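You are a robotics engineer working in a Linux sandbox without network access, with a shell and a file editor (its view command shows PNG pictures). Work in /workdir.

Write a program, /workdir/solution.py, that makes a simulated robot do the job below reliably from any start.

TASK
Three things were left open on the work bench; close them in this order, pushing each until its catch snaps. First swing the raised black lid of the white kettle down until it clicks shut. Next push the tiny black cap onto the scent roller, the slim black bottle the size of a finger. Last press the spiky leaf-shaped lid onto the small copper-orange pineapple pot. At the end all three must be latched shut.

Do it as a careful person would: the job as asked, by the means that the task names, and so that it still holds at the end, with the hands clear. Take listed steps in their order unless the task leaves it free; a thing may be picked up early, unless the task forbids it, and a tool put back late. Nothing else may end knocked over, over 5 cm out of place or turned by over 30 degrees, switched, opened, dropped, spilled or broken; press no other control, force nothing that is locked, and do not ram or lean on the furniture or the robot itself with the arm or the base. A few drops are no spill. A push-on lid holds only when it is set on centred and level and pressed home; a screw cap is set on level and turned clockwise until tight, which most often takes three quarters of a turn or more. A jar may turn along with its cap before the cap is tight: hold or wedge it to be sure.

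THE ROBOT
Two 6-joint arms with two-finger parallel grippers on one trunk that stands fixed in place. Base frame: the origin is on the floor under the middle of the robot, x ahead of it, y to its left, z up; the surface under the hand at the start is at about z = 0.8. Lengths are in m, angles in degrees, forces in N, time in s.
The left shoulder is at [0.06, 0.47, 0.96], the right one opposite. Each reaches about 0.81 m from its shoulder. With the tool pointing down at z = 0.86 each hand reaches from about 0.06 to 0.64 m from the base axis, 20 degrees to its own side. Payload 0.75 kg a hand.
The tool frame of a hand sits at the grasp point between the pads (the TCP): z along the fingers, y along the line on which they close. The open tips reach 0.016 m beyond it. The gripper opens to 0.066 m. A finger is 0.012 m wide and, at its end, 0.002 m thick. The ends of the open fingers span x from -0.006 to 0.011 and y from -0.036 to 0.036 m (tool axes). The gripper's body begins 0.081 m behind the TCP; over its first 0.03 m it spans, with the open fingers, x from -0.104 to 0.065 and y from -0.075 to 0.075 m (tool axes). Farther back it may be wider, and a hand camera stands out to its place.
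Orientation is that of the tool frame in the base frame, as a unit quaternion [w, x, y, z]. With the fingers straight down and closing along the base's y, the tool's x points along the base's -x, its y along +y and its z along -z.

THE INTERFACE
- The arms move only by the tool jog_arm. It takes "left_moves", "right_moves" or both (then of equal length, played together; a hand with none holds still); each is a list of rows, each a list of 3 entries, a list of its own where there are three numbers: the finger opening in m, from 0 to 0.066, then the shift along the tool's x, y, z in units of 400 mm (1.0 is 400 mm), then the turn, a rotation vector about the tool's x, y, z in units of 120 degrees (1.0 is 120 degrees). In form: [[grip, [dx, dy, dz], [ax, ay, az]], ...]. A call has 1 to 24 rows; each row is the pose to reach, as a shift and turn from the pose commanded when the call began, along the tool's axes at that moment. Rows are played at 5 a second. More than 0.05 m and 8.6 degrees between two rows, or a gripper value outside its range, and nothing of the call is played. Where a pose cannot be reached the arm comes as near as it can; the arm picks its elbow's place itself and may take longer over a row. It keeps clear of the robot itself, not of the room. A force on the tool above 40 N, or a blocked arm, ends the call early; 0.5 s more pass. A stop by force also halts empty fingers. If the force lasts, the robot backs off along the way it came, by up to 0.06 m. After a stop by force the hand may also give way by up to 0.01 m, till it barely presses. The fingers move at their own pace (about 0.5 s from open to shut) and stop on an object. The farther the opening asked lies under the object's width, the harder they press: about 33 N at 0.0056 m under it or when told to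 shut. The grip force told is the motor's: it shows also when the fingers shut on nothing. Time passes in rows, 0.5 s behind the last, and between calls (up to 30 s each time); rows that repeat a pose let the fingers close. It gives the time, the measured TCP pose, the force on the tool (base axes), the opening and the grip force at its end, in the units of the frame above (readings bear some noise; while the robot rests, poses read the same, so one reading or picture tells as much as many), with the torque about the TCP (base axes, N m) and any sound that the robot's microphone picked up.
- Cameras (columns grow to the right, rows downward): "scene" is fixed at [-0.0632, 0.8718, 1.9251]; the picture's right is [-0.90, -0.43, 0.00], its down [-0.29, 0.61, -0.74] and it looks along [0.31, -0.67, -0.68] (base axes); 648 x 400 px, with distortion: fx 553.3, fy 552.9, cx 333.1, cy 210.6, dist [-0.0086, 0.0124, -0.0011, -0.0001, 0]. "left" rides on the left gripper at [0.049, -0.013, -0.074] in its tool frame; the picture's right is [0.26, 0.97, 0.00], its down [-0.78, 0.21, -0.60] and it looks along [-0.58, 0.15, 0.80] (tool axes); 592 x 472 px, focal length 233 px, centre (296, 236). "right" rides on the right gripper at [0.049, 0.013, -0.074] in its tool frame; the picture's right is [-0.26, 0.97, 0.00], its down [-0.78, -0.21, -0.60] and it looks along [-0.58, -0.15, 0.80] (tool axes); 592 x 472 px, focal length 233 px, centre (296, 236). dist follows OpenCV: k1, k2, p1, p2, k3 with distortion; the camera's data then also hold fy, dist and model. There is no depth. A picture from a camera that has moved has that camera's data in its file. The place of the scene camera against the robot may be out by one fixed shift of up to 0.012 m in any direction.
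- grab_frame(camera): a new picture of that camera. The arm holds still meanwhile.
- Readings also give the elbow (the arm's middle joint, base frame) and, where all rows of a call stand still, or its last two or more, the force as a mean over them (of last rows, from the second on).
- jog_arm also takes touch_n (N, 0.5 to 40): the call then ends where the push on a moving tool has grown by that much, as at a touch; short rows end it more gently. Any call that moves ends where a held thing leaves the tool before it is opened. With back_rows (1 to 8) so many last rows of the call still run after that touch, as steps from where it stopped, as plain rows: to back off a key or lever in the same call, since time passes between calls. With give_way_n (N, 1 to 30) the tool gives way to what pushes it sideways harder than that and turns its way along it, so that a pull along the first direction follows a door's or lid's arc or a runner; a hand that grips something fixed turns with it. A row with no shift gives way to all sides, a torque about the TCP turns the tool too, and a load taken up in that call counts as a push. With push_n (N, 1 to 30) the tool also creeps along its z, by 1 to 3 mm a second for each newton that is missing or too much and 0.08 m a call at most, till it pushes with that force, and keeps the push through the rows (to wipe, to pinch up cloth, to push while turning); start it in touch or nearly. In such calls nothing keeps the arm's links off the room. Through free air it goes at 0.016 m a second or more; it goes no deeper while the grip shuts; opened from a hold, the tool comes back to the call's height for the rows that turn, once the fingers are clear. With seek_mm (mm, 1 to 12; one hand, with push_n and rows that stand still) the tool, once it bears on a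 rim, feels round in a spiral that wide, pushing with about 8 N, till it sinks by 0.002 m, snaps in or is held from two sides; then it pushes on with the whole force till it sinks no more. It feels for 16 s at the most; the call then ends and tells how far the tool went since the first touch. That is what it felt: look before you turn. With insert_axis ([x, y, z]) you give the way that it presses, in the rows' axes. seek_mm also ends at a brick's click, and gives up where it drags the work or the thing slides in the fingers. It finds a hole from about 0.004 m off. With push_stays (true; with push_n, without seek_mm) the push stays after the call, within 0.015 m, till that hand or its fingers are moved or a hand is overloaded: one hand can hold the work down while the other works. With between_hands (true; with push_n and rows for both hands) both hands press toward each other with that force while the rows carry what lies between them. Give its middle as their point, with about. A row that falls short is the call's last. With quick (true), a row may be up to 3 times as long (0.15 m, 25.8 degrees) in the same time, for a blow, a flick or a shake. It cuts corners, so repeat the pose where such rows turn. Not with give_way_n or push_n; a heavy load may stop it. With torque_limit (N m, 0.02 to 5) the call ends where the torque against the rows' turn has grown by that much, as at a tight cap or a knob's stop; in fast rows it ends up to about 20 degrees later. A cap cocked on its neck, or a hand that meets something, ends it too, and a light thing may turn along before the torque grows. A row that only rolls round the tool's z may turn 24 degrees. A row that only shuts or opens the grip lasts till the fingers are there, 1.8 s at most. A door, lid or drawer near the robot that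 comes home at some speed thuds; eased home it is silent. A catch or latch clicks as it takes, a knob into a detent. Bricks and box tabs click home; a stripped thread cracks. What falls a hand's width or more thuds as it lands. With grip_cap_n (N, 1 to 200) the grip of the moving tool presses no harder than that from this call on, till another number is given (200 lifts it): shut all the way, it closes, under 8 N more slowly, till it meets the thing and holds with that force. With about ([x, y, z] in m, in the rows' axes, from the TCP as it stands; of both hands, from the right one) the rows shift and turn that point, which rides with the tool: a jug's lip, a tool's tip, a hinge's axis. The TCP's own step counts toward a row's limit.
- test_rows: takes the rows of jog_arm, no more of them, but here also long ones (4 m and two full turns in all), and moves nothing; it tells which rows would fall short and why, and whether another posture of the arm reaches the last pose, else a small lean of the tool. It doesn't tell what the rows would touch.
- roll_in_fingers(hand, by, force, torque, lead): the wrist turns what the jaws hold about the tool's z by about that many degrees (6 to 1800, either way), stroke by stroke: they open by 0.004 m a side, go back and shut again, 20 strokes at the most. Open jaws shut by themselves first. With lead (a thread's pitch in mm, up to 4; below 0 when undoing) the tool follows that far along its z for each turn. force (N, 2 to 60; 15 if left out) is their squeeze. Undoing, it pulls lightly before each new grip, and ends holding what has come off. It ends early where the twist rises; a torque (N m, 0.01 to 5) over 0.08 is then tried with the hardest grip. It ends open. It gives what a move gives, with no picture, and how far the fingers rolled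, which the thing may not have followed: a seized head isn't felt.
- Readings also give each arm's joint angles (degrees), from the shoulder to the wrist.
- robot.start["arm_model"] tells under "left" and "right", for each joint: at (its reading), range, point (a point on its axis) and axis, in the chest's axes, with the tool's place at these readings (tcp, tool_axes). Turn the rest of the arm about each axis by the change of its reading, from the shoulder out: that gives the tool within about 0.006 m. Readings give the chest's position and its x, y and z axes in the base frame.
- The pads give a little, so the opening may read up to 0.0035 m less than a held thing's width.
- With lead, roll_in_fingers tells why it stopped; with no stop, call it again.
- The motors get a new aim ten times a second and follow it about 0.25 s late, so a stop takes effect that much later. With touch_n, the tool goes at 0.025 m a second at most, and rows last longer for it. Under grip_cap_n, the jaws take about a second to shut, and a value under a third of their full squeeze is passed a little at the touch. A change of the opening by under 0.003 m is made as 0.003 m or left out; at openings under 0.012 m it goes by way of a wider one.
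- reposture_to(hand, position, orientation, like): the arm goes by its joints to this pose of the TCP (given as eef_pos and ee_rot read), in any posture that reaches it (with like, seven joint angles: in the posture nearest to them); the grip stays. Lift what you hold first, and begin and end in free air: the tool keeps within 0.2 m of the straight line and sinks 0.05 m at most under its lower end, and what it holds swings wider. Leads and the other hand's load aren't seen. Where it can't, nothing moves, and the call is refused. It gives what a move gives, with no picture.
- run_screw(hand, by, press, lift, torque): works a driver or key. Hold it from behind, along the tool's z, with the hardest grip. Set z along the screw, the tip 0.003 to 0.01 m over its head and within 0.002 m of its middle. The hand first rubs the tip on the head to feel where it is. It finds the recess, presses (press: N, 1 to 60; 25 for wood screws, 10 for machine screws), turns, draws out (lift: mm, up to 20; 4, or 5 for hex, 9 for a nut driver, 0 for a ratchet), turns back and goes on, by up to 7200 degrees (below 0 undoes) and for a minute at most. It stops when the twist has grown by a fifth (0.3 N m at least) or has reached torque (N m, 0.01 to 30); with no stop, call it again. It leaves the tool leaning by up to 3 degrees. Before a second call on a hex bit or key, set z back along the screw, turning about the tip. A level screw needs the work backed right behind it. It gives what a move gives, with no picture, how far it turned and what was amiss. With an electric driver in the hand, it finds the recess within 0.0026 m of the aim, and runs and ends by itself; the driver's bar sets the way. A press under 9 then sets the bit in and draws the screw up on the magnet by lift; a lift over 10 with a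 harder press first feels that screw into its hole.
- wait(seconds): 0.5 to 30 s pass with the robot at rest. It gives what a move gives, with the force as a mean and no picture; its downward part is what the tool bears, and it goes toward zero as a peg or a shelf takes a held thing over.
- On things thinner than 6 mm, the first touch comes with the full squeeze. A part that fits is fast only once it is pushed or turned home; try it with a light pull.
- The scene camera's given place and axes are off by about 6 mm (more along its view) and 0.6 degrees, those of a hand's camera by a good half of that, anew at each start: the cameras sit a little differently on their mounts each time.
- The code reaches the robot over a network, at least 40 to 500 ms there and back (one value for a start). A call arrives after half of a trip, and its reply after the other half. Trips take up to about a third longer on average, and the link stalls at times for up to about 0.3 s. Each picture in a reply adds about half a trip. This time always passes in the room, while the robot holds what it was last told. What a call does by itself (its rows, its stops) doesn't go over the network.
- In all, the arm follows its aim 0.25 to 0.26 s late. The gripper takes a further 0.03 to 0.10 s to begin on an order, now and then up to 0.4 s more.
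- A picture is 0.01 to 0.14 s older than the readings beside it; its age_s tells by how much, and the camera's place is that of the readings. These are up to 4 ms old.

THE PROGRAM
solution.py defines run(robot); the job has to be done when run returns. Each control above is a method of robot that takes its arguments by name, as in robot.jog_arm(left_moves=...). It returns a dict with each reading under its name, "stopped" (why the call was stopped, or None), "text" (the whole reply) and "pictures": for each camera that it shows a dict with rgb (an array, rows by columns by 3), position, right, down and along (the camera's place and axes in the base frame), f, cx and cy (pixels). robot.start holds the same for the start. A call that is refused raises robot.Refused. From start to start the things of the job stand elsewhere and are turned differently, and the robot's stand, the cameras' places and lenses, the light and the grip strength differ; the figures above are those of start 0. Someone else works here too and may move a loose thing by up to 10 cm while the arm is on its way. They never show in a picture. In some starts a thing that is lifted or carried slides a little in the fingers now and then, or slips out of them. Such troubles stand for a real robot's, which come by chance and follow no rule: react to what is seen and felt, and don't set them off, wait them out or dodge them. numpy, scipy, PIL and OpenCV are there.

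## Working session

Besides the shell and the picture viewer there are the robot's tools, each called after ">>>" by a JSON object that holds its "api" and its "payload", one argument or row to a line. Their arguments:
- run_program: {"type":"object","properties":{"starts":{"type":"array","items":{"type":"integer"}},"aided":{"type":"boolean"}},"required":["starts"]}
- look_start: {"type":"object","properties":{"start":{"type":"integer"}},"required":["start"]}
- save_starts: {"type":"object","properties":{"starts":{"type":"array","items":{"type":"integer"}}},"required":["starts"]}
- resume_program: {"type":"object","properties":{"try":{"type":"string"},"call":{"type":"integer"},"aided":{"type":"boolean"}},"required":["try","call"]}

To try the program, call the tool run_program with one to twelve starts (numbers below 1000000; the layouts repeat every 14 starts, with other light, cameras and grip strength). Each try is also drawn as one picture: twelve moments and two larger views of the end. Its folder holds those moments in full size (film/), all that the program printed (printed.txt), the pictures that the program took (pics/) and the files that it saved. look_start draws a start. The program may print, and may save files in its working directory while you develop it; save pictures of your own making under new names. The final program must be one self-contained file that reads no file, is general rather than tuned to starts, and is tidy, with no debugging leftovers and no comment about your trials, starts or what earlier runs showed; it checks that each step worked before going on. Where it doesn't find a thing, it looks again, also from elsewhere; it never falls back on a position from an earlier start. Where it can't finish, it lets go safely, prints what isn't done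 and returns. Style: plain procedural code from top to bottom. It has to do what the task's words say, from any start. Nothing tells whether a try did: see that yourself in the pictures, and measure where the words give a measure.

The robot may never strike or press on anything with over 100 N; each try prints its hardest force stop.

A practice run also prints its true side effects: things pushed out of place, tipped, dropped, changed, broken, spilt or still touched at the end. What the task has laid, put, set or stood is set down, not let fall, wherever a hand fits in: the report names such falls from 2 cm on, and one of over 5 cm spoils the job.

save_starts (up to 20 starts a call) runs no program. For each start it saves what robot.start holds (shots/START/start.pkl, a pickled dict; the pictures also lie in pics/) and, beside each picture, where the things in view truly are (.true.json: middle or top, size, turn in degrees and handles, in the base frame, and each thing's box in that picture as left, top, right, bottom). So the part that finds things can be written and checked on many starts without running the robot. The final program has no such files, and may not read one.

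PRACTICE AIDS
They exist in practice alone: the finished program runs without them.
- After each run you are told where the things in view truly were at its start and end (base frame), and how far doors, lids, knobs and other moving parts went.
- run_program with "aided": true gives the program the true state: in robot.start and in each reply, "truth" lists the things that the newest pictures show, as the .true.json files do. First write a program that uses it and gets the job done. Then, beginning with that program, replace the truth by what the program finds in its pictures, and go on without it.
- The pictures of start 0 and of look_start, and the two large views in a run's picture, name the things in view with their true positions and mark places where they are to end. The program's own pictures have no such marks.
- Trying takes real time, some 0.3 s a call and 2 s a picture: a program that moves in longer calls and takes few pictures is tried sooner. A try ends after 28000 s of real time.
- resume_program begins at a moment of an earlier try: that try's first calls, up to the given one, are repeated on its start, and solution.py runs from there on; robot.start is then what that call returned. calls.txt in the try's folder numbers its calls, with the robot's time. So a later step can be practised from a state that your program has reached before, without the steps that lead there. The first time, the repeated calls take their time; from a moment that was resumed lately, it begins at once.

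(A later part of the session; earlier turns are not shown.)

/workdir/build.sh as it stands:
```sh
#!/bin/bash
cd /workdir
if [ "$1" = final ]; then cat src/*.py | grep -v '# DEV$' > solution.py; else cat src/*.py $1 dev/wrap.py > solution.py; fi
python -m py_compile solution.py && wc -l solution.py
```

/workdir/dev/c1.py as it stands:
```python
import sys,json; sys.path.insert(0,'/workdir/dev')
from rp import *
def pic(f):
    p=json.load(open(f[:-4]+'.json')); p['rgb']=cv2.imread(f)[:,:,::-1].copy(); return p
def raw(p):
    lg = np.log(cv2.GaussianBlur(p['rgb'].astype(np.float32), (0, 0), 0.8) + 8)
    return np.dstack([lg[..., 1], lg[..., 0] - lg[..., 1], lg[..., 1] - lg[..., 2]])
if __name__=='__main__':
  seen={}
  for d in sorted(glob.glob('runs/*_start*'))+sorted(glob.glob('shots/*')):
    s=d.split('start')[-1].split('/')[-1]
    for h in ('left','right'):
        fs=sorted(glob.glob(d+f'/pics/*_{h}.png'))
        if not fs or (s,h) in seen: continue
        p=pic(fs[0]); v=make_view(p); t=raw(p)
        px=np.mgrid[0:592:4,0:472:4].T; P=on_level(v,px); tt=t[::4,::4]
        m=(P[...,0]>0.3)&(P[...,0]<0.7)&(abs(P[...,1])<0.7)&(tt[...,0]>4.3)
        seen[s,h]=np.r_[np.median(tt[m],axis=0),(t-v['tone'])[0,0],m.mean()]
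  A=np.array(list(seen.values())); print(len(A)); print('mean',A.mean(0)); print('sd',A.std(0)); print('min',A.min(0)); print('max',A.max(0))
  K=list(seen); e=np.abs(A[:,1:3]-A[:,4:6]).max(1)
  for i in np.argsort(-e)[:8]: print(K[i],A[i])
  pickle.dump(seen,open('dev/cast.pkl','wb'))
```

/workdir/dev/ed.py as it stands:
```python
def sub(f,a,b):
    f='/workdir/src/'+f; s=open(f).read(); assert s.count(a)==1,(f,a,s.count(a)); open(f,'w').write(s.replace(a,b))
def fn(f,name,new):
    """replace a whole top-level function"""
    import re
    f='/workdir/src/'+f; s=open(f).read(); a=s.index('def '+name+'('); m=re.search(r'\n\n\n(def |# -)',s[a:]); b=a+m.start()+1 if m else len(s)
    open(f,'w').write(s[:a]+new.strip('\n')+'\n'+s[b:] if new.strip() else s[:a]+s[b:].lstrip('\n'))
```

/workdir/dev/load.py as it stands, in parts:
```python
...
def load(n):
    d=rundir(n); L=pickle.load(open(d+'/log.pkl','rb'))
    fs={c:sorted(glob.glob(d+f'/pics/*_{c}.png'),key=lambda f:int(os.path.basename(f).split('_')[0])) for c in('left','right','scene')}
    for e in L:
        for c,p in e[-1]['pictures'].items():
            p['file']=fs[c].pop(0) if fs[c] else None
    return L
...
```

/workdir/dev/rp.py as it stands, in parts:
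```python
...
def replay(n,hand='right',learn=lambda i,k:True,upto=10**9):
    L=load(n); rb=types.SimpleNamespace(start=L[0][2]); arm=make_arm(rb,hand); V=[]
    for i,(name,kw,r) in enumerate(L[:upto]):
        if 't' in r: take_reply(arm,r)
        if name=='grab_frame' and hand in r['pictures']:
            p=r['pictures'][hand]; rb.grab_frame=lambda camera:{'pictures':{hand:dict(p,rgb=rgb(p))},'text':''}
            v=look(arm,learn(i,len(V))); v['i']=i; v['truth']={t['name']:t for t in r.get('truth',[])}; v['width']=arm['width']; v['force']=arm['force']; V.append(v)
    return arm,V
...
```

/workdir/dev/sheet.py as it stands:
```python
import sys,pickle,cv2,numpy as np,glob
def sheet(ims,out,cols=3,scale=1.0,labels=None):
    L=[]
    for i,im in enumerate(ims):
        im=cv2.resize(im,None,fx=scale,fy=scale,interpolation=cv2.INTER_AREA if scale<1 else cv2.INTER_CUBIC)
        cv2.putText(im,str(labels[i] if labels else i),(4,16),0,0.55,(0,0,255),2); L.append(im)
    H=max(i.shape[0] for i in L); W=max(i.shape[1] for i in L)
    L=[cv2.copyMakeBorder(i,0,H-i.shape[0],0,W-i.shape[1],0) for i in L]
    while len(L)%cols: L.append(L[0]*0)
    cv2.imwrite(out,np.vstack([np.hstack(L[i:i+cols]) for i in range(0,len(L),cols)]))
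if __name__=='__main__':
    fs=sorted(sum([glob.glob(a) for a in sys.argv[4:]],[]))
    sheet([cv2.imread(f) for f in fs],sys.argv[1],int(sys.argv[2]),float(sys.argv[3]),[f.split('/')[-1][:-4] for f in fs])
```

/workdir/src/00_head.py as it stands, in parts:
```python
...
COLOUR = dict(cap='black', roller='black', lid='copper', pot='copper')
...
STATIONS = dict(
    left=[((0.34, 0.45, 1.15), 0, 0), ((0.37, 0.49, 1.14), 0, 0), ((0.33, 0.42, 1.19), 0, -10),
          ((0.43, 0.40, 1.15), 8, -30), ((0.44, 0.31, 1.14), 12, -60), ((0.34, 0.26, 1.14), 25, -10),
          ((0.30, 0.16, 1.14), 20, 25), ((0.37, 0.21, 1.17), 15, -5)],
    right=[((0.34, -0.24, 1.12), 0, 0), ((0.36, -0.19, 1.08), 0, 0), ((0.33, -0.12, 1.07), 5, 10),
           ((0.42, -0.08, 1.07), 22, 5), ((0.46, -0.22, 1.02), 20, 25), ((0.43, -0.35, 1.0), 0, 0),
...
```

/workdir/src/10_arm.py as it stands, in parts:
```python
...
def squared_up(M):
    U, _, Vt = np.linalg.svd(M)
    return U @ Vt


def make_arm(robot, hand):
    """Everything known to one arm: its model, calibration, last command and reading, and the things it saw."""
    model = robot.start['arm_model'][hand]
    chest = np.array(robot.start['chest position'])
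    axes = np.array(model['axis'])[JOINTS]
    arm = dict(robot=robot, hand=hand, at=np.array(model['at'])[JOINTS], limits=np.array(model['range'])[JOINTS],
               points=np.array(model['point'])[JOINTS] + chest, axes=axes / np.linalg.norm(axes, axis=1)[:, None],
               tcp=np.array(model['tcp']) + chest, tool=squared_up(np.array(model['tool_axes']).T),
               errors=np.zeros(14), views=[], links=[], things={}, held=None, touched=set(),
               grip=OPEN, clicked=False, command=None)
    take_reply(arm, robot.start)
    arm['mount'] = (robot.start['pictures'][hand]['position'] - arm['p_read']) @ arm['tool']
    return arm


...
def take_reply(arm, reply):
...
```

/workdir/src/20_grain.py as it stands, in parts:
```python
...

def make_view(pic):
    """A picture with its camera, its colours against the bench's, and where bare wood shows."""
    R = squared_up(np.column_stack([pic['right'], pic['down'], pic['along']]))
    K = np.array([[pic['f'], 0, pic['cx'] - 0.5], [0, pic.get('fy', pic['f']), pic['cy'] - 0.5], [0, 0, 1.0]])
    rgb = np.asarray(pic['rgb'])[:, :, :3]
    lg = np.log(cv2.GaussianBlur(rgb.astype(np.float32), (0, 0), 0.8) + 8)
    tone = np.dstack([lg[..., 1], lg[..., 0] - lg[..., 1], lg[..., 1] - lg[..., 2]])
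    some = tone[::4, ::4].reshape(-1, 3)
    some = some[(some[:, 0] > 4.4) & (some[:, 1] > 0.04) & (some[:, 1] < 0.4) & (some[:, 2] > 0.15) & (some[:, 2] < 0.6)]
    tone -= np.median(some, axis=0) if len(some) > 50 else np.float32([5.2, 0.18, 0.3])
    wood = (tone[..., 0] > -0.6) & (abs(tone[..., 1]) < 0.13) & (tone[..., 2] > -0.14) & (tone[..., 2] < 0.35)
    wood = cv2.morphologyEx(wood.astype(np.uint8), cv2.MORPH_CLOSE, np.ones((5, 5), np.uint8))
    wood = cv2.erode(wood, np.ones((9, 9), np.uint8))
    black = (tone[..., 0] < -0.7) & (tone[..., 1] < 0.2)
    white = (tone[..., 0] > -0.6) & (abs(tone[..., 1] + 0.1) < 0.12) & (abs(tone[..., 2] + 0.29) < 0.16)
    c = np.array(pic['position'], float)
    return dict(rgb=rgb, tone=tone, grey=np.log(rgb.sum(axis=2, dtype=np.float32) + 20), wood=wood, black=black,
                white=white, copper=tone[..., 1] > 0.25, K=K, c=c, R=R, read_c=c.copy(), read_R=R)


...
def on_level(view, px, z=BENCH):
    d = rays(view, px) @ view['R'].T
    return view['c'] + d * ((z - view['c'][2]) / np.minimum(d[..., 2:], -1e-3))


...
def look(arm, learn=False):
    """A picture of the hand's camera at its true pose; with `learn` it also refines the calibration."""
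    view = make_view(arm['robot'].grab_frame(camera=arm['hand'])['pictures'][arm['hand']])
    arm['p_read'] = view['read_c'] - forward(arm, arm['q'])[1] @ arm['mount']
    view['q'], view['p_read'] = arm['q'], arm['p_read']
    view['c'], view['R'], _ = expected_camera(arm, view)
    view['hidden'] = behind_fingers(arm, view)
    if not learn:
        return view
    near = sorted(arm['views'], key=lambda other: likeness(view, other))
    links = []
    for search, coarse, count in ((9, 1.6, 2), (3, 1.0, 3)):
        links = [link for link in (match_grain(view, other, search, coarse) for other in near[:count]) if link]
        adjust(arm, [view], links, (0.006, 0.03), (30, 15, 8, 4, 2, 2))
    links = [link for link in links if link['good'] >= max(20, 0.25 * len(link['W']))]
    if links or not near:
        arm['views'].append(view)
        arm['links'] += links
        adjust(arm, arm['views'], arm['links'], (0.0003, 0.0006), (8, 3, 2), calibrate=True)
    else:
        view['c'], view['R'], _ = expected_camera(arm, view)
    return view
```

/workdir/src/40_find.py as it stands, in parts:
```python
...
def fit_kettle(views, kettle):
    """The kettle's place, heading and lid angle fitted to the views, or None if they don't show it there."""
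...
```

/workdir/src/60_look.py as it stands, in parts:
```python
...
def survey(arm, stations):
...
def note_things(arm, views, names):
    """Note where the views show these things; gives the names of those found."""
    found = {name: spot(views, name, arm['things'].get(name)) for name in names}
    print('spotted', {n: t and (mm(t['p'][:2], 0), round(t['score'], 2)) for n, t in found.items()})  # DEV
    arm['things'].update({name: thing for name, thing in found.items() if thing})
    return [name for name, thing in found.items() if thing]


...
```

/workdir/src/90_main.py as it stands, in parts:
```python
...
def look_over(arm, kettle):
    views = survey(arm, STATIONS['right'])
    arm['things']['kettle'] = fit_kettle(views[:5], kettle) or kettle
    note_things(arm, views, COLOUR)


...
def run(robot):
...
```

```bash
cd /workdir/dev && python - <<'E'
from ed import *
fn('20_grain.py','make_view','''
def camera_of(pic):
    R = squared_up(np.column_stack([pic['right'], pic['down'], pic['along']]))
    K = np.array([[pic['f'], 0, pic['cx'] - 0.5], [0, pic.get('fy', pic['f']), pic['cy'] - 0.5], [0, 0, 1.0]])
    c = np.array(pic['position'], float)
    return dict(K=K, c=c, R=R, read_c=c.copy(), read_R=R)


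def tones(pic):
    """The brightness, redness and yellowness of each pixel, as logarithms."""
    lg = np.log(cv2.GaussianBlur(np.asarray(pic['rgb'])[:, :, :3].astype(np.float32), (0, 0), 0.8) + 8)
    return np.dstack([lg[..., 1], lg[..., 0] - lg[..., 1], lg[..., 1] - lg[..., 2]])


def bench_tone(pic):
    """How the bench looks to a camera with its own brightness and colour cast, from a picture that overlooks it."""
    tone = tones(pic)
    spots = on_level(camera_of(pic), np.indices(tone.shape[1::-1]).T)
    some = tone[(spots[..., 0] > 0.3) & (spots[..., 0] < 0.7) & (abs(spots[..., 1]) < 0.7)]
    return np.median(some[some[:, 0] > np.percentile(some[:, 0], 90) - 0.8], axis=0)


def make_view(pic, bench):
    """A picture with its camera, its colours against the bench's, and where bare wood shows."""
    rgb = np.asarray(pic['rgb'])[:, :, :3]
    tone = tones(pic) - bench
    overexposed = cv2.blur(rgb[..., 0], (3, 3)) > 248
    some = tone[::4, ::4][~overexposed[::4, ::4]]
    some = some[np.all((some > [-0.8, -0.13, -0.1]) & (some < [1.0, 0.25, 0.35]), axis=1)]
    if len(some) > 50:
        tone -= np.median(some, axis=0)
    tone[overexposed & (tone[..., 1] < 0), 1] = 0
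    wood = (tone[..., 0] > -0.6) & (abs(tone[..., 1]) < 0.13) & (tone[..., 2] > -0.14) & (tone[..., 2] < 0.35)
    wood = cv2.morphologyEx(wood.astype(np.uint8), cv2.MORPH_CLOSE, np.ones((5, 5), np.uint8))
    wood = cv2.erode(wood, np.ones((9, 9), np.uint8))
    black = (tone[..., 0] < -0.7) & (tone[..., 1] < 0.2)
    white = (tone[..., 0] > -0.6) & (abs(tone[..., 1] + 0.1) < 0.12) & (abs(tone[..., 2] + 0.29) < 0.16)
    return dict(camera_of(pic), rgb=rgb, tone=tone, grey=np.log(rgb.sum(axis=2, dtype=np.float32) + 20), wood=wood,
                black=black, white=white, copper=tone[..., 1] > 0.25)
''')
sub('20_grain.py', "['pictures'][arm['hand']])", "['pictures'][arm['hand']], arm['bench'])")
sub('10_arm.py', "    return arm\n", "    arm['bench'] = bench_tone(robot.start['pictures'][hand])\n    return arm\n")
E
cd /workdir && sed -i "s/rb=types.SimpleNamespace(start=L\[0\]\[2\]);/[p.update(rgb=rgb(p)) for p in L[0][2]['pictures'].values()]; rb=types.SimpleNamespace(start=L[0][2]);/" dev/rp.py
cat > dev/st.py <<'E'
# replay whole logged runs through the program with altered pictures
import sys,io,contextlib,re; sys.path.insert(0,'/workdir/dev')
import rp
from rp import *
from multiprocessing import Pool
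class Stop(BaseException): pass
class Fake:
    class Refused(Exception): pass
    def __init__(s,n,aug):
        s.L=load(n); s.aug=aug; s.i=0; s.start=s.fill(s.L[0][2]); s.last=s.start
    def fill(s,r): return dict(r,pictures={c:dict(p,rgb=s.aug(rgb(p))) for c,p in r['pictures'].items()})
    def move(s,**kw):
        if s.i+1<len(s.L) and s.L[s.i+1][0]!='grab_frame': s.i+=1; s.last=s.L[s.i][2]
        return s.last
    jog_arm=reposture_to=move
    def sync(s,arm):
        while s.i+1<len(s.L) and s.L[s.i+1][0]!='grab_frame':
            s.i+=1; s.last=s.L[s.i][2]; take_reply(arm,s.last)
    def grab_frame(s,camera):
        s.i+=1
        if s.i>=len(s.L) or camera not in s.L[s.i][2]['pictures']: raise Stop('diverged')
        return s.fill(s.L[s.i][2])
look0=rp.look
def look1(arm,learn=False):
    arm['robot'].sync(arm); v=look0(arm,learn); arm['robot'].view=v; return v
rp.look=look1
def cc(arm): raise Stop('mishap')
rp.come_clear=cc
def augment(gain,blur=0,noise=0,gamma=1):
    def f(im):
        im=im.astype(np.float32)
        if blur: im=cv2.GaussianBlur(im,(0,0),blur)
        im=170*(im/170)**gamma*np.exp(gain)+np.random.default_rng(0).normal(0,1,im.shape)*noise
        return np.uint8(np.clip(im+0.5,0,255))
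    return f
AUG=dict(none=((0,0,0),),cyan=((-.22,0,.1),),warm=((.16,0,-.16),),green=((-.12,.04,-.12),),magenta=((.1,-.05,.1),),blue=((-.1,0,.2),),dark=((-.5,)*3,),bright=((.33,)*3,),blur=((0,0,0),0.9),noise=((0,0,0),0,7),flat=((0,0,0),0,0,0.8),hard=((0,0,0),0,0,1.25))
def one(a):
    n,k=a; out=io.StringIO(); r=Fake(n,augment(*AUG[k])); end='ok'
    try:
        with contextlib.redirect_stdout(out): rp.run(r)
    except Stop as e: end=str(e); cv2.imwrite(f'v/st_{n[1]}_{k}.png',r.view['rgb'][:,:,::-1])
    open(f'/tmp/st_{n[1]}_{k}.txt','w').write(out.getvalue())
    return n[1],k,end,out.getvalue()
if __name__=='__main__':
    ns=[(int(d[5:8]),int(d[14:])) for d in sorted(glob.glob('runs/'+sys.argv[1]))]
    ks=sys.argv[2:] or list(AUG)
    R=Pool(4).map(one,[(n,k) for k in ks for n in ns],1)
    for k in ks:
        rs=[r for r in R if r[1]==k]; T=''.join(r[3] for r in rs if r[2]=='ok')
        low=lambda nm:min([x for x in map(float,re.findall(r'\n  '+nm+r' .*\] \[([\d.]+)',T)) if x>0],default=-1)
        print(k,sum(r[2]=='ok' for r in rs),'/',len(rs),{nm:low(nm) for nm in('cap','roller','lid','pot','sits')},'kettle',max(map(float,re.findall(r'kettle \[.*\] (-?[\d.]+)',T)),default=9))
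        for r in rs:
            if r[2]!='ok': print('    ',r[0],r[2],' | '.join(r[3].strip().split('\n')[-2:])[-150:])
E
nproc; time python dev/st.py '029_*'
```

```text
2
none 6 / 6 {'cap': 0.71, 'roller': 0.71, 'lid': 0.64, 'pot': 0.66, 'sits': 0.72} kettle -0.56
cyan 6 / 6 {'cap': 0.7, 'roller': 0.71, 'lid': 0.63, 'pot': 0.66, 'sits': 0.71} kettle -0.53
warm 5 / 6 {'cap': 0.78, 'roller': 0.67, 'lid': 0.62, 'pot': 0.66, 'sits': 0.71} kettle -0.56
     314204 mishap spotted {'cap': None, 'pot': (array([ 607., -295.]), 0.74)} | Mishap: the cap is not seen on the bench
green 6 / 6 {'cap': 0.7, 'roller': 0.71, 'lid': 0.64, 'pot': 0.66, 'sits': 0.72} kettle -0.53
magenta 5 / 6 {'cap': 0.78, 'roller': 0.69, 'lid': 0.62, 'pot': 0.66, 'sits': 0.71} kettle -0.55
     314204 mishap spotted {'cap': None, 'pot': (array([ 607., -295.]), 0.74)} | Mishap: the cap is not seen on the bench
blue 6 / 6 {'cap': 0.71, 'roller': 0.71, 'lid': 0.62, 'pot': 0.66, 'sits': 0.72} kettle -0.52
dark 6 / 6 {'cap': 0.68, 'roller': 0.69, 'lid': 0.64, 'pot': 0.66, 'sits': 0.7} kettle -0.53
bright 3 / 6 {'cap': 0.93, 'roller': 0.67, 'lid': 0.84, 'pot': 0.82, 'sits': 0.71} kettle -0.55
     314172 mishap spotted {'roller': None, 'pot': (array([ 613., -360.]), 0.76)} | Mishap: the roller is not seen on the bench
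     314193 diverged calibration [ 0.2 -0.2  1.3 -0.5  1.  -0.1 -0.1 -0.1] [ 0.5 -1.3 -1.9] 8 | kettle [309. 505.   0.   2.] 0.0 0
     314204 mishap spotted {'roller': None, 'pot': None} | Mishap: the roller is not seen on the bench
blur 5 / 6 {'cap': 0.77, 'roller': 0.68, 'lid': 0.69, 'pot': 0.7, 'sits': 0.73} kettle -0.56
     314204 mishap spotted {'cap': None, 'pot': (array([ 607., -295.]), 0.74)} | Mishap: the cap is not seen on the bench
noise 6 / 6 {'cap': 0.7, 'roller': 0.69, 'lid': 0.63, 'pot': 0.69, 'sits': 0.72} kettle -0.53
flat 2 / 6 {'cap': 0.88, 'roller': 0.71, 'lid': 0.87, 'pot': 0.84, 'sits': 0.71} kettle -0.32
     314172 diverged calibration [-0.3 -0.  -2.5  0.1 -1.3  0.3 -0.1  0.1] [ 3.3 -2.8 -5.5] 8 | kettle [456.4 134.8 122.2  -2.9] -0.25 52235
     314190 diverged    push 24.0 [0. 0. 0.] 7.6 | kettle [446.1 128.  134.4 -18.5] -0.62 18371
     314193 diverged calibration [-0.1  0.2  1.4 -0.7  1.   0.1 -0.2 -0.1] [ 0.4 -1.5 -1.7] 8 | kettle [451.5 123.1 118.6  -3.9] -0.43 52445
     314204 mishap kettle [454.8 127.  116.2 -73.6] -0.5 17679 | Mishap: the kettle is not where it was
hard 5 / 6 {'cap': 0.78, 'roller': 0.8, 'lid': 0.62, 'pot': 0.67, 'sits': 0.72} kettle -0.73
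     314204 mishap spotted {'roller': None, 'pot': (array([ 610., -294.]), 0.68)} | Mishap: the roller is not seen on the bench
real	9m18.460s
user	18m18.537s
sys	0m3.858s
```

```bash
cd /workdir && for i in 1 2 3 4 5; do echo -n "kettle #$i: "; for d in runs/0{17,21,22,24,25,29}_*; do grep '^kettle' $d/dev.txt | sed 's/.*\] \(-[0-9.]*\).*/\1/' | sed -n ${i}p; done | sort -rn | head -10 | tr '\n' ' '; echo; done
echo; diff /tmp/st_314204_none.txt /tmp/st_314204_warm.txt >/dev/null; grep -n -e '   in' -e lower -e '^  roller' -e '^  cap' /tmp/st_314204_warm.txt | cut -c1-100 | head -14
for f in 314172_bright 314204_bright 314204_hard; do echo $f; grep -e spotted -e calib -e '^  roller' -e '^  cap' -e '   in' /tmp/st_$f.txt | cut -c1-170 | head -14; done
for f in 314172_flat 314190_flat 314193_flat 314204_flat 314204_none; do grep ^kettle /tmp/st_$f.txt | tr '\n' ' '; echo; done
python dev/sheet.py v/stt.png 3 0.7 'v/st_*_bright.png' 'v/st_3141*_flat.png'
```

```text
kettle #1: -0.79 -0.8 -0.81 -0.81 -0.81 -0.81 -0.82 -0.82 -0.82 -0.83 
kettle #2: -0.79 -0.8 -0.81 -0.82 -0.82 -0.83 -0.86 -0.86 -0.86 -0.86 
kettle #3: -0.74 -0.75 -0.76 -0.77 -0.79 -0.79 -0.79 -0.8 -0.8 -0.8 
kettle #4: -0.78 -0.78 -0.78 -0.8 -0.8 -0.81 -0.81 -0.82 -0.82 -0.82 
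kettle #5: -0.5 -0.51 -0.52 -0.52 -0.52 -0.53 -0.53 -0.53 -0.54 -0.54 

5:   lower 5 [ 1.3  1.1 -0.1] [0.8 1.1 5.2]
17:  roller [ 339.9 -109.9] moved [-0.3  1.6] [0.76]
314172_bright
calibration [-0.2 -0.2 -2.5  0.1 -1.3  0.4  0.1 -0.2] [ 3.2 -3.  -5.8] 8
calibration [ 0.1 -0.1  0.3  0.2 -0.  -0.2  0.2  0.1] [-3.1  0.7  1.6] 7
spotted {'cap': (array([ 398., -169.]), 0.91), 'roller': (array([ 365., -145.]), 0.78), 'lid': (array([ 467., -389.]), 0.85), 'pot': (array([ 611., -359.]), 0.9)}
spotted {'roller': None, 'pot': None}
spotted {'roller': (array([ 367., -144.]), 0.7), 'pot': (array([ 609., -355.]), 0.74)}
spotted {'roller': (array([ 368., -143.]), 0.59), 'pot': None}
spotted {'roller': None, 'pot': None}
  roller [ 368.5 -143.2] moved [ 0.7 -0.6] [0.12]
spotted {'roller': None, 'pot': None}
calibration [ 0.  -0.6  0.3  0.4 -0.1  0.1  0.3 -0.2] [-3.8  0.5  1.8] 20
spotted {'roller': None, 'pot': (array([ 617., -359.]), 0.92)}
calibration [ 0.  -0.2  0.3  0.3 -0.1 -0.   0.   0.4] [-3.5  0.5  2.2] 26
spotted {'roller': None, 'pot': (array([ 613., -360.]), 0.76)}
314204_bright
calibration [-0.6  0.6  1.4  0.5 -0.8  0.2 -0.4  0.3] [-2.8  2.3  0.5] 8
calibration [-0.4  0.7  1.2 -0.8 -2.4  0.1 -0.2  0.3] [ 1.   2.  -1.5] 7
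spotted {'cap': None, 'roller': None, 'lid': (array([ 470., -387.]), 0.87), 'pot': (array([ 562., -350.]), 0.91)}
calibration [-0.3  0.4  1.1 -0.8 -2.5  0.1  0.1 -0.3] [ 0.7  2.5 -2.2] 13
spotted {'roller': (array([ 340., -110.]), 0.82), 'pot': (array([ 559., -345.]), 0.78)}
spotted {'roller': None, 'pot': None}
spotted {'roller': (array([ 340., -111.]), 0.77), 'pot': None}
  roller [ 339.6 -109.7] moved [-0.4  1.5] [0.6]
spotted {'roller': None, 'pot': None}
calibration [-0.2  0.4  1.1 -0.8 -2.4  0.1  0.2 -0.4] [ 0.6  2.1 -2.6] 23
spotted {'roller': None, 'pot': None}
calibration [-0.1  0.2  1.1 -0.8 -2.4  0.1  0.3 -0.7] [ 0.7  2.  -3.4] 29
spotted {'roller': None, 'pot': None}
314204_hard
calibration [-0.4  0.3  1.4  0.6 -0.8  0.2 -0.3  0.1] [-2.6  1.9  0.4] 8
calibration [-0.2 -0.   1.1 -0.7 -2.5  0.3  0.1 -0.4] [ 0.4  1.6 -2.1] 7
spotted {'cap': (array([ 402., -167.]), 0.82), 'roller': (array([ 342., -110.]), 0.77), 'lid': (array([ 473., -387.]), 0.88), 'pot': (array([ 566., -350.]), 0.93)}
spotted {'roller': (array([ 341., -111.]), 0.89), 'pot': None}
spotted {'roller': (array([ 340., -111.]), 0.94), 'pot': None}
  roller [ 340.4 -110.1] moved [0.1 0.5] [0.85]
spotted {'cap': (array([ 400., -167.]), 0.86), 'pot': (array([ 561., -346.]), 0.81)}
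spotted {'cap': (array([ 400., -167.]), 0.86), 'pot': None}
  cap [ 399.7 -166.9] moved [-0.   0.2] [0.98]
  cap [ 399.6 -166.6] moved [-0.1  0.3] [1.]
  cap [ 399.9 -165.4] moved [0.3 1.2] [1.]
  roller [ 340.3 -109.1] moved [-0.2  1. ] [0.83]
  roller [ 339.5 -111. ] moved [-0.7 -1.9] [0.74]
  roller [ 339.3 -111.2] moved [-0.2 -0.2] [0.71]
kettle [456.4 134.8 122.2  -2.9] -0.25 52235 
kettle [447.3 124.5  94.8  -3.4] -0.6 57673 kettle [450.4 124.  102.5  -6.1] -0.74 13739 kettle [446.1 128.  134.4 -18.5] -0.62 18371 
kettle [451.5 123.1 118.6  -3.9] -0.43 52445 
kettle [445.9 123.6 114.7  -4.7] -0.53 55264 kettle [457.7 119.9 103.  -39. ] -0.67 12854 kettle [454.8 127.  116.2 -73.6] -0.5 17679 
kettle [444.2 124.2  -2.   81.2] -0.86 70090 kettle [444.9 125.1  -1.6  82.2] -0.91 18491 kettle [443.6 126.1  -0.7   4.7] -0.81 20389 kettle [444.2 126.3  -1.1   1.3] -0.84 19740 kettle [445.9 148.4  10.8  -6. ] -0.6 21785 
```

View /workdir/v/stt.png

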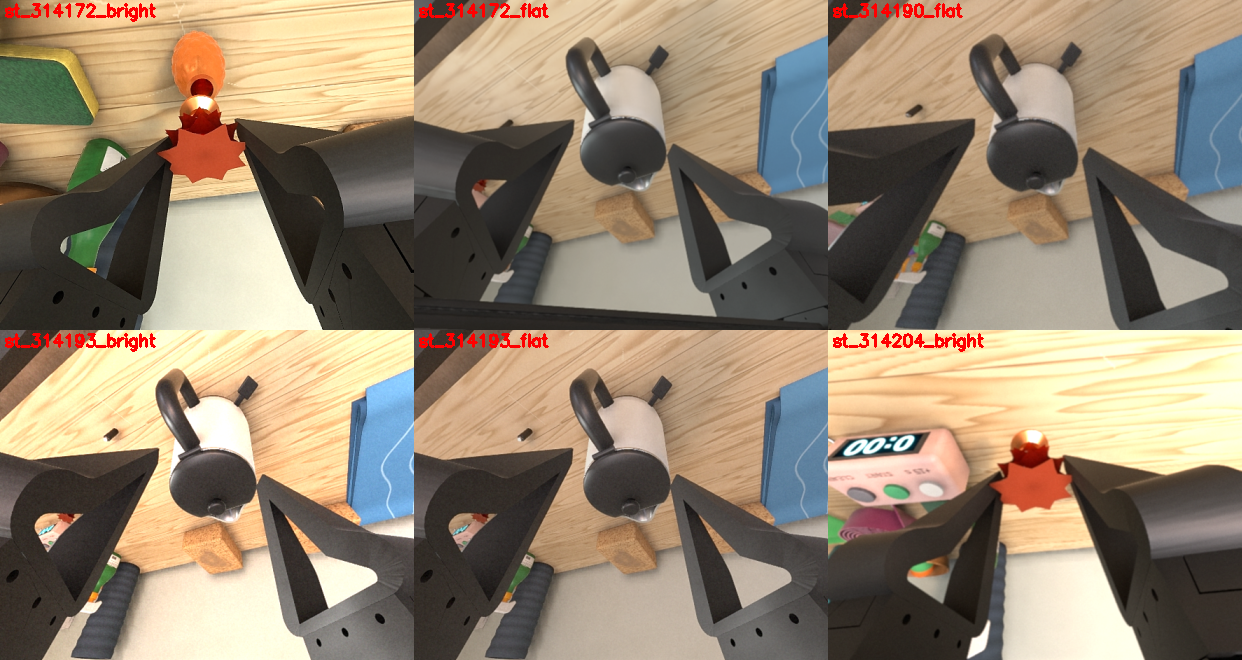

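```bash
cd /workdir && python - <<'E'
import sys,re; sys.path.insert(0,'dev')
from c1 import *
seen=pickle.load(open('dev/cast.pkl','rb'))
top=sorted(seen,key=lambda k:-seen[k][0])
ims=[];lab=[]
for s,h in top[:4]+[k for k in top if k[1]=='right'][:4]:
    d=(sorted(glob.glob(f'runs/*_start{s}'))+glob.glob(f'shots/{s}'))[0]
    fs=sorted(glob.glob(d+f'/pics/*_{h}.png')); f=fs[min(len(fs)-1,6 if h=='left' else 9)]
    p=pic(f); print(s,h,d,seen[s,h][:3],[np.percentile(p['rgb'][...,c],[80,90,99]) for c in range(3)])
    ims.append(p['rgb'][:,:,::-1].copy()); lab.append(s+h)
sheet(ims,'v/br.png',4,0.6,lab)
D=[]
for d in sorted(glob.glob('runs/02[12459]_*')):
    k=[np.array(x.split(),float) for x in re.findall(r'\nkettle \[(.*)\]',open(d+'/dev.txt').read())]
    y=130 if k[0][1]>105 else 80
    D.append(np.r_[k[3][:2]-[447,y],k[4][:2]-[447,y]])
D=np.array(D); print('left xy, right xy: mean',D.mean(0),'sd',D.std(0),'min',D.min(0),'max',D.max(0))
E
```

```text
777002 left runs/025_start777002 [5.51 0.02 0.22] [array([254., 255., 255.]), array([238., 247., 255.]), array([208., 215., 239.])]
1005 left runs/022_start1005 [5.49 0.03 0.23] [array([255., 255., 255.]), array([250., 255., 255.]), array([221., 228., 250.])]
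314160 left runs/027_start314160 [5.42 0.11 0.27] [array([250., 255., 255.]), array([217., 228., 248.]), array([189., 202., 223.])]
50017 left runs/024_start50017 [5.41 0.13 0.24] [array([254., 255., 255.]), array([231., 241., 253.]), array([208., 218., 236.])]
50016 right runs/024_start50016 [5.38 0.08 0.25] [array([239., 251., 255.]), array([222., 236., 250.]), array([185., 215., 239.])]
206 right runs/021_start206 [5.36 0.13 0.25] [array([230., 247., 255.]), array([198., 205., 220.]), array([169., 180., 185.])]
314164 right runs/027_start314164 [5.36 0.15 0.21] [array([255., 255., 255.]), array([252., 255., 255.]), array([215., 243., 253.])]
50012 right runs/024_start50012 [5.35 0.15 0.26] [array([253., 255., 255.]), array([214., 221., 233.]), array([172., 191., 219.])]
left xy, right xy: mean [-0.67  0.42  1.88  9.68] sd [ 6.84  4.39 10.7  11.49] min [-14.7  -5.7 -23.1 -10. ] max [15.3  9.1 23.8 36.4]
```

View /workdir/v/br.png

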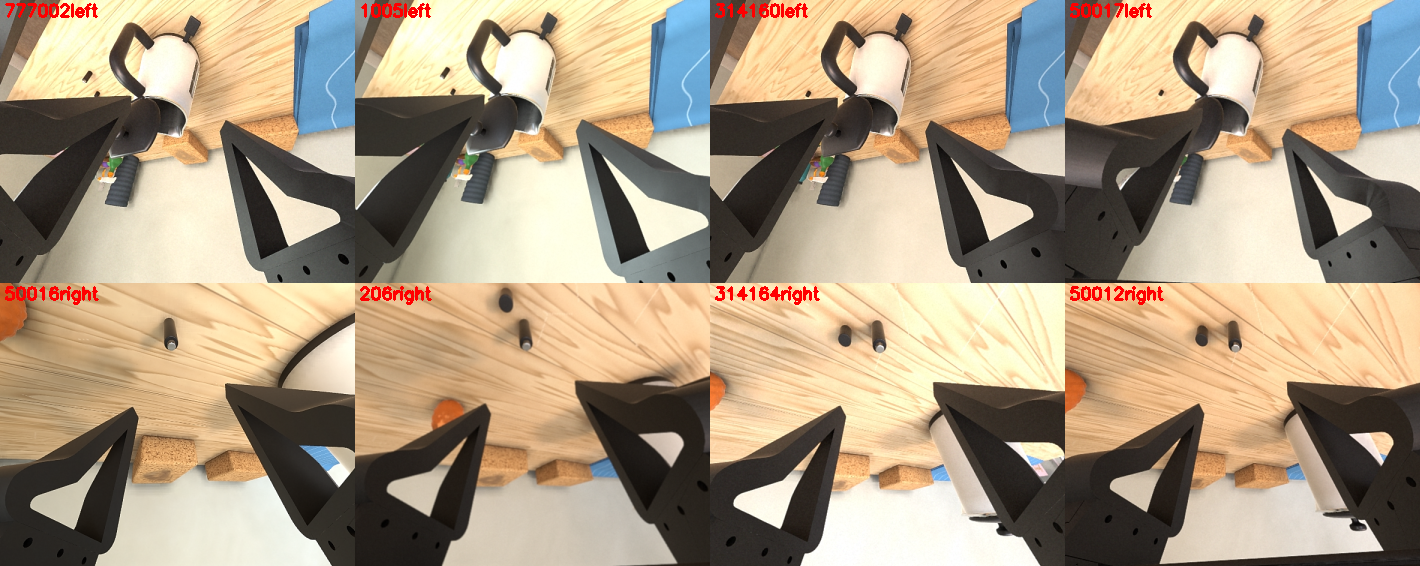

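```bash
cd /workdir/dev && python - <<'E'
from ed import *
sub('20_grain.py', """    some = tone[::4, ::4][~overexposed[::4, ::4]]
    some = some[np.all((some > [-0.8, -0.13, -0.1]) & (some < [1.0, 0.25, 0.35]), axis=1)]
    if len(some) > 50:
        tone -= np.median(some, axis=0)
""", """    some, too_bright = tone[::4, ::4], overexposed[::4, ::4]
    woody = np.all((some > [-0.8, -0.13, -0.1]) & (some < [1.0, 0.25, 0.35]), axis=2) & ~too_bright
    if woody.sum() > 50:
        tone -= np.r_[np.median(some[woody | too_bright, 0]), np.median(some[woody, 1:], axis=0)]
""")
sub('90_main.py', """    views = survey(arm, STATIONS['right'])
    arm['things']['kettle'] = fit_kettle(views[:5], kettle) or kettle
    note_things(arm, views, COLOUR)
""", """    arm['things']['kettle'] = kettle
    note_things(arm, survey(arm, STATIONS['right']), COLOUR)
""")
s=open('st.py').read()
s=s.replace("s.L=load(n); s.aug=aug;","s.L=load(n); s.aug={c:(aug if callable(aug) else augment(aug-float(bench_tone(dict(p,rgb=rgb(p)))[0]))) for c,p in s.L[0][2]['pictures'].items()};").replace("s.aug(rgb(p))","s.aug[c](rgb(p))").replace("Fake(n,augment(*AUG[k]))","Fake(n,augment(*AUG[k]) if k in AUG else float(k))")
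open('st.py','w').write(s)
E
cd /workdir; rm -f v/st_*; time python dev/st.py '025_*' 5.48 5.58
```

```text
5.48 11 / 12 {'cap': 0.49, 'roller': 0.73, 'lid': 0.8, 'pot': 0.4, 'sits': 0.72} kettle -0.76
     50014 diverged spotted {'pot': None} |   pot [ 549.1 -278. ] moved [-0.6  0.2] [0.14 0.46]
5.58 2 / 12 {'cap': 0.98, 'roller': 0.8, 'lid': 0.82, 'pot': 0.87, 'sits': 0.72} kettle -0.61
     50014 diverged calibration [-0.4  0.1  0.8 -0.7 -0.7  0.   0.  -0.1] [-0.6 -1.1  1.7] 6 | kettle [309. 505.   0.   2.] 0.0 0
     50017 diverged spotted {'pot': (array([ 559., -236.]), 0.59)} | spotted {'pot': None}
     777001 diverged calibration [ 0.2  0.2 -0.2  0.2 -1.6  0.  -0.1  0.2] [-0.4 -1.5  2.2] 7 | kettle [309. 513.   0.   2.] 0.0 0
     777002 diverged calibration [-0.2  0.1  1.3  0.3 -0.8 -0.2 -0.1  0.7] [-2.3  0.8  2.3] 6 | kettle [434. 756.   0.   2.] 0.0 0
     777004 diverged calibration [0. 0. 0. 0. 0. 0. 0. 0.] [0. 0. 0.] 1 | kettle [348.1 499.8   1.9  11.3] -0.24 2688
     777005 diverged calibration [ 0.2 -0.4  1.3 -0.4  1.2 -0.  -0.1  0. ] [-2.8 -1.   5.6] 8 | kettle [400.  679.5   7.5   9.5] 0.0 0
     777006 diverged calibration [-0.1  0.   0.8 -0.8 -0.5 -0.1 -0.1  0. ] [2.5 1.9 1. ] 8 | kettle [366.1 555.5  -4.1  49.8] -0.42 2600
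     777008 diverged calibration [ 0.2 -0.6 -1.  -1.9  2.3  0.1  0.1  0.1] [ 5.  -4.9 -3.3] 8 | kettle [359.4 578.3  10.5  31.4] -0.29 659
     777009 diverged calibration [-0.4  0.4 -5.6 -1.8  0.4  0.2  0.3 -0.5] [-6.5 -1.9  3.4] 23 | spotted {'pot': None}
     777010 diverged calibration [ 0.3 -0.1  1.3  1.3  0.9  0.1  0.1  0.4] [-0.9 -0.5  1. ] 7 | kettle [343. 567.   0.   2.] 0.0 0
real	2m27.035s
user	4m46.343s
sys	0m1.771s
```

```bash
cd /workdir; grep -e spotted -e calib -e '^  pot' /tmp/st_50014_5.48.txt | cut -c1-150 | tail -12; echo; grep -e spotted -e calib -e '^  pot' runs/025_start50014/dev.txt | cut -c1-150 | tail -8; grep -H '^  pot' /tmp/st_*_5.48.txt | cut -c9- | awk -F'[' '$4+0<0.8'; python - <<'E'
import sys; sys.path.insert(0,'dev')
from st import *
V=[]
l=rp.look
def l2(arm,learn=False):
    v=l(arm,learn); V.append(v); return v
rp.look=l2
c=rp.confirm; K=[]
def c2(arm,view,name,lenient=False):
    if name=='pot': K.append((view,dict(arm['things'][name])))
    return c(arm,view,name,lenient)
rp.confirm=c2
one(((25,50014),'5.48'))
R=[v for v in V[-14:] ]
ims=[]
for v in R[::2][:4]:
    ims.append(v['rgb'][:300,:,::-1].copy())
for v in R[::2][:4]:
    m=np.zeros_like(v['rgb']); m[v['wood']>0]=(0,120,0); m[v['white']]=255; m[v['copper']]=(0,100,255); m[v['black']]=(120,0,0); ims.append(m[:300].copy())
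sheet(ims,'v/b14.png',4,0.65)
E
```

```text
spotted {'roller': (array([ 418., -103.]), 0.9), 'pot': (array([ 548., -273.]), 0.69)}
spotted {'roller': (array([ 418., -103.]), 0.93), 'pot': None}
spotted {'cap': (array([ 413., -179.]), 0.85), 'pot': (array([ 549., -277.]), 0.84)}
spotted {'cap': (array([ 412., -180.]), 0.88), 'pot': (array([ 547., -277.]), 0.81)}
spotted {'pot': (array([ 551., -278.]), 0.87)}
spotted {'pot': None}
spotted {'pot': None}
calibration [-0.2 -0.1 -3.5 -1.8 -4.6  0.3  0.4 -0.7] [-3.1 -1.  -1. ] 24
spotted {'pot': (array([ 550., -278.]), 0.63)}
spotted {'pot': None}
spotted {'pot': None}
  pot [ 549.1 -278. ] moved [-0.6  0.2] [0.14 0.46]

spotted {'pot': (array([ 549., -277.]), 0.87), 'cap': (array([ 413., -179.]), 0.87)}
spotted {'pot': (array([ 551., -278.]), 0.89)}
spotted {'pot': (array([ 550., -278.]), 0.89)}
  pot [ 550.4 -277.9] moved [-0.   0.1] [1.   0.82]
spotted {'pot': (array([ 546., -281.]), 0.69), 'lid': (array([ 477., -401.]), 0.8)}
spotted {'pot': None, 'lid': (array([ 478., -401.]), 0.8)}
  pot [ 549.4 -278.1] moved [3.3 2.8] [0.67 0.7 ]
  pot [ 550.1 -277.8] moved [0.7 0.2] [0.53 0.65]
50014_5.48.txt:  pot [ 549.1 -278. ] moved [-0.6  0.2] [0.14 0.46]
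777001_5.48.txt:  pot [ 666.1 -327.2] moved [6.6 1.6] [0.4  0.54]
777002_5.48.txt:  pot [ 563.1 -349.5] moved [1.9 0.4] [0.76 0.69]
777004_5.48.txt:  pot [ 546.1 -318.9] moved [2.5 2. ] [0.79 0.7 ]
777009_5.48.txt:  pot [ 553.2 -235.5] moved [-4.2  2.3] [0.   0.05]
```

View /workdir/v/b14.png

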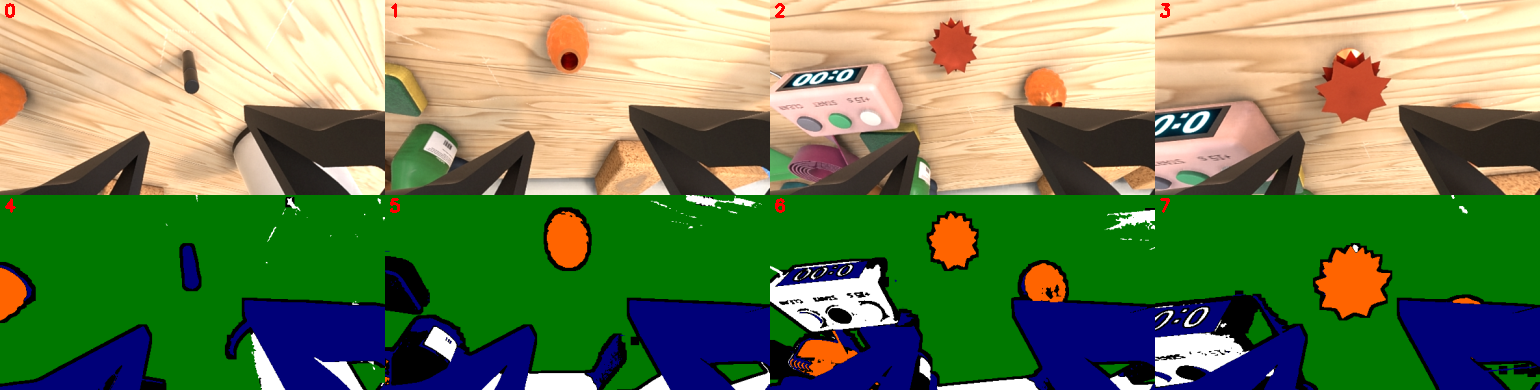

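```bash
cd /workdir; ./build.sh; python -c "print([n%14 for n in (600007,600021,600035)])"
```

```text
1307 solution.py
[9, 9, 9]
```

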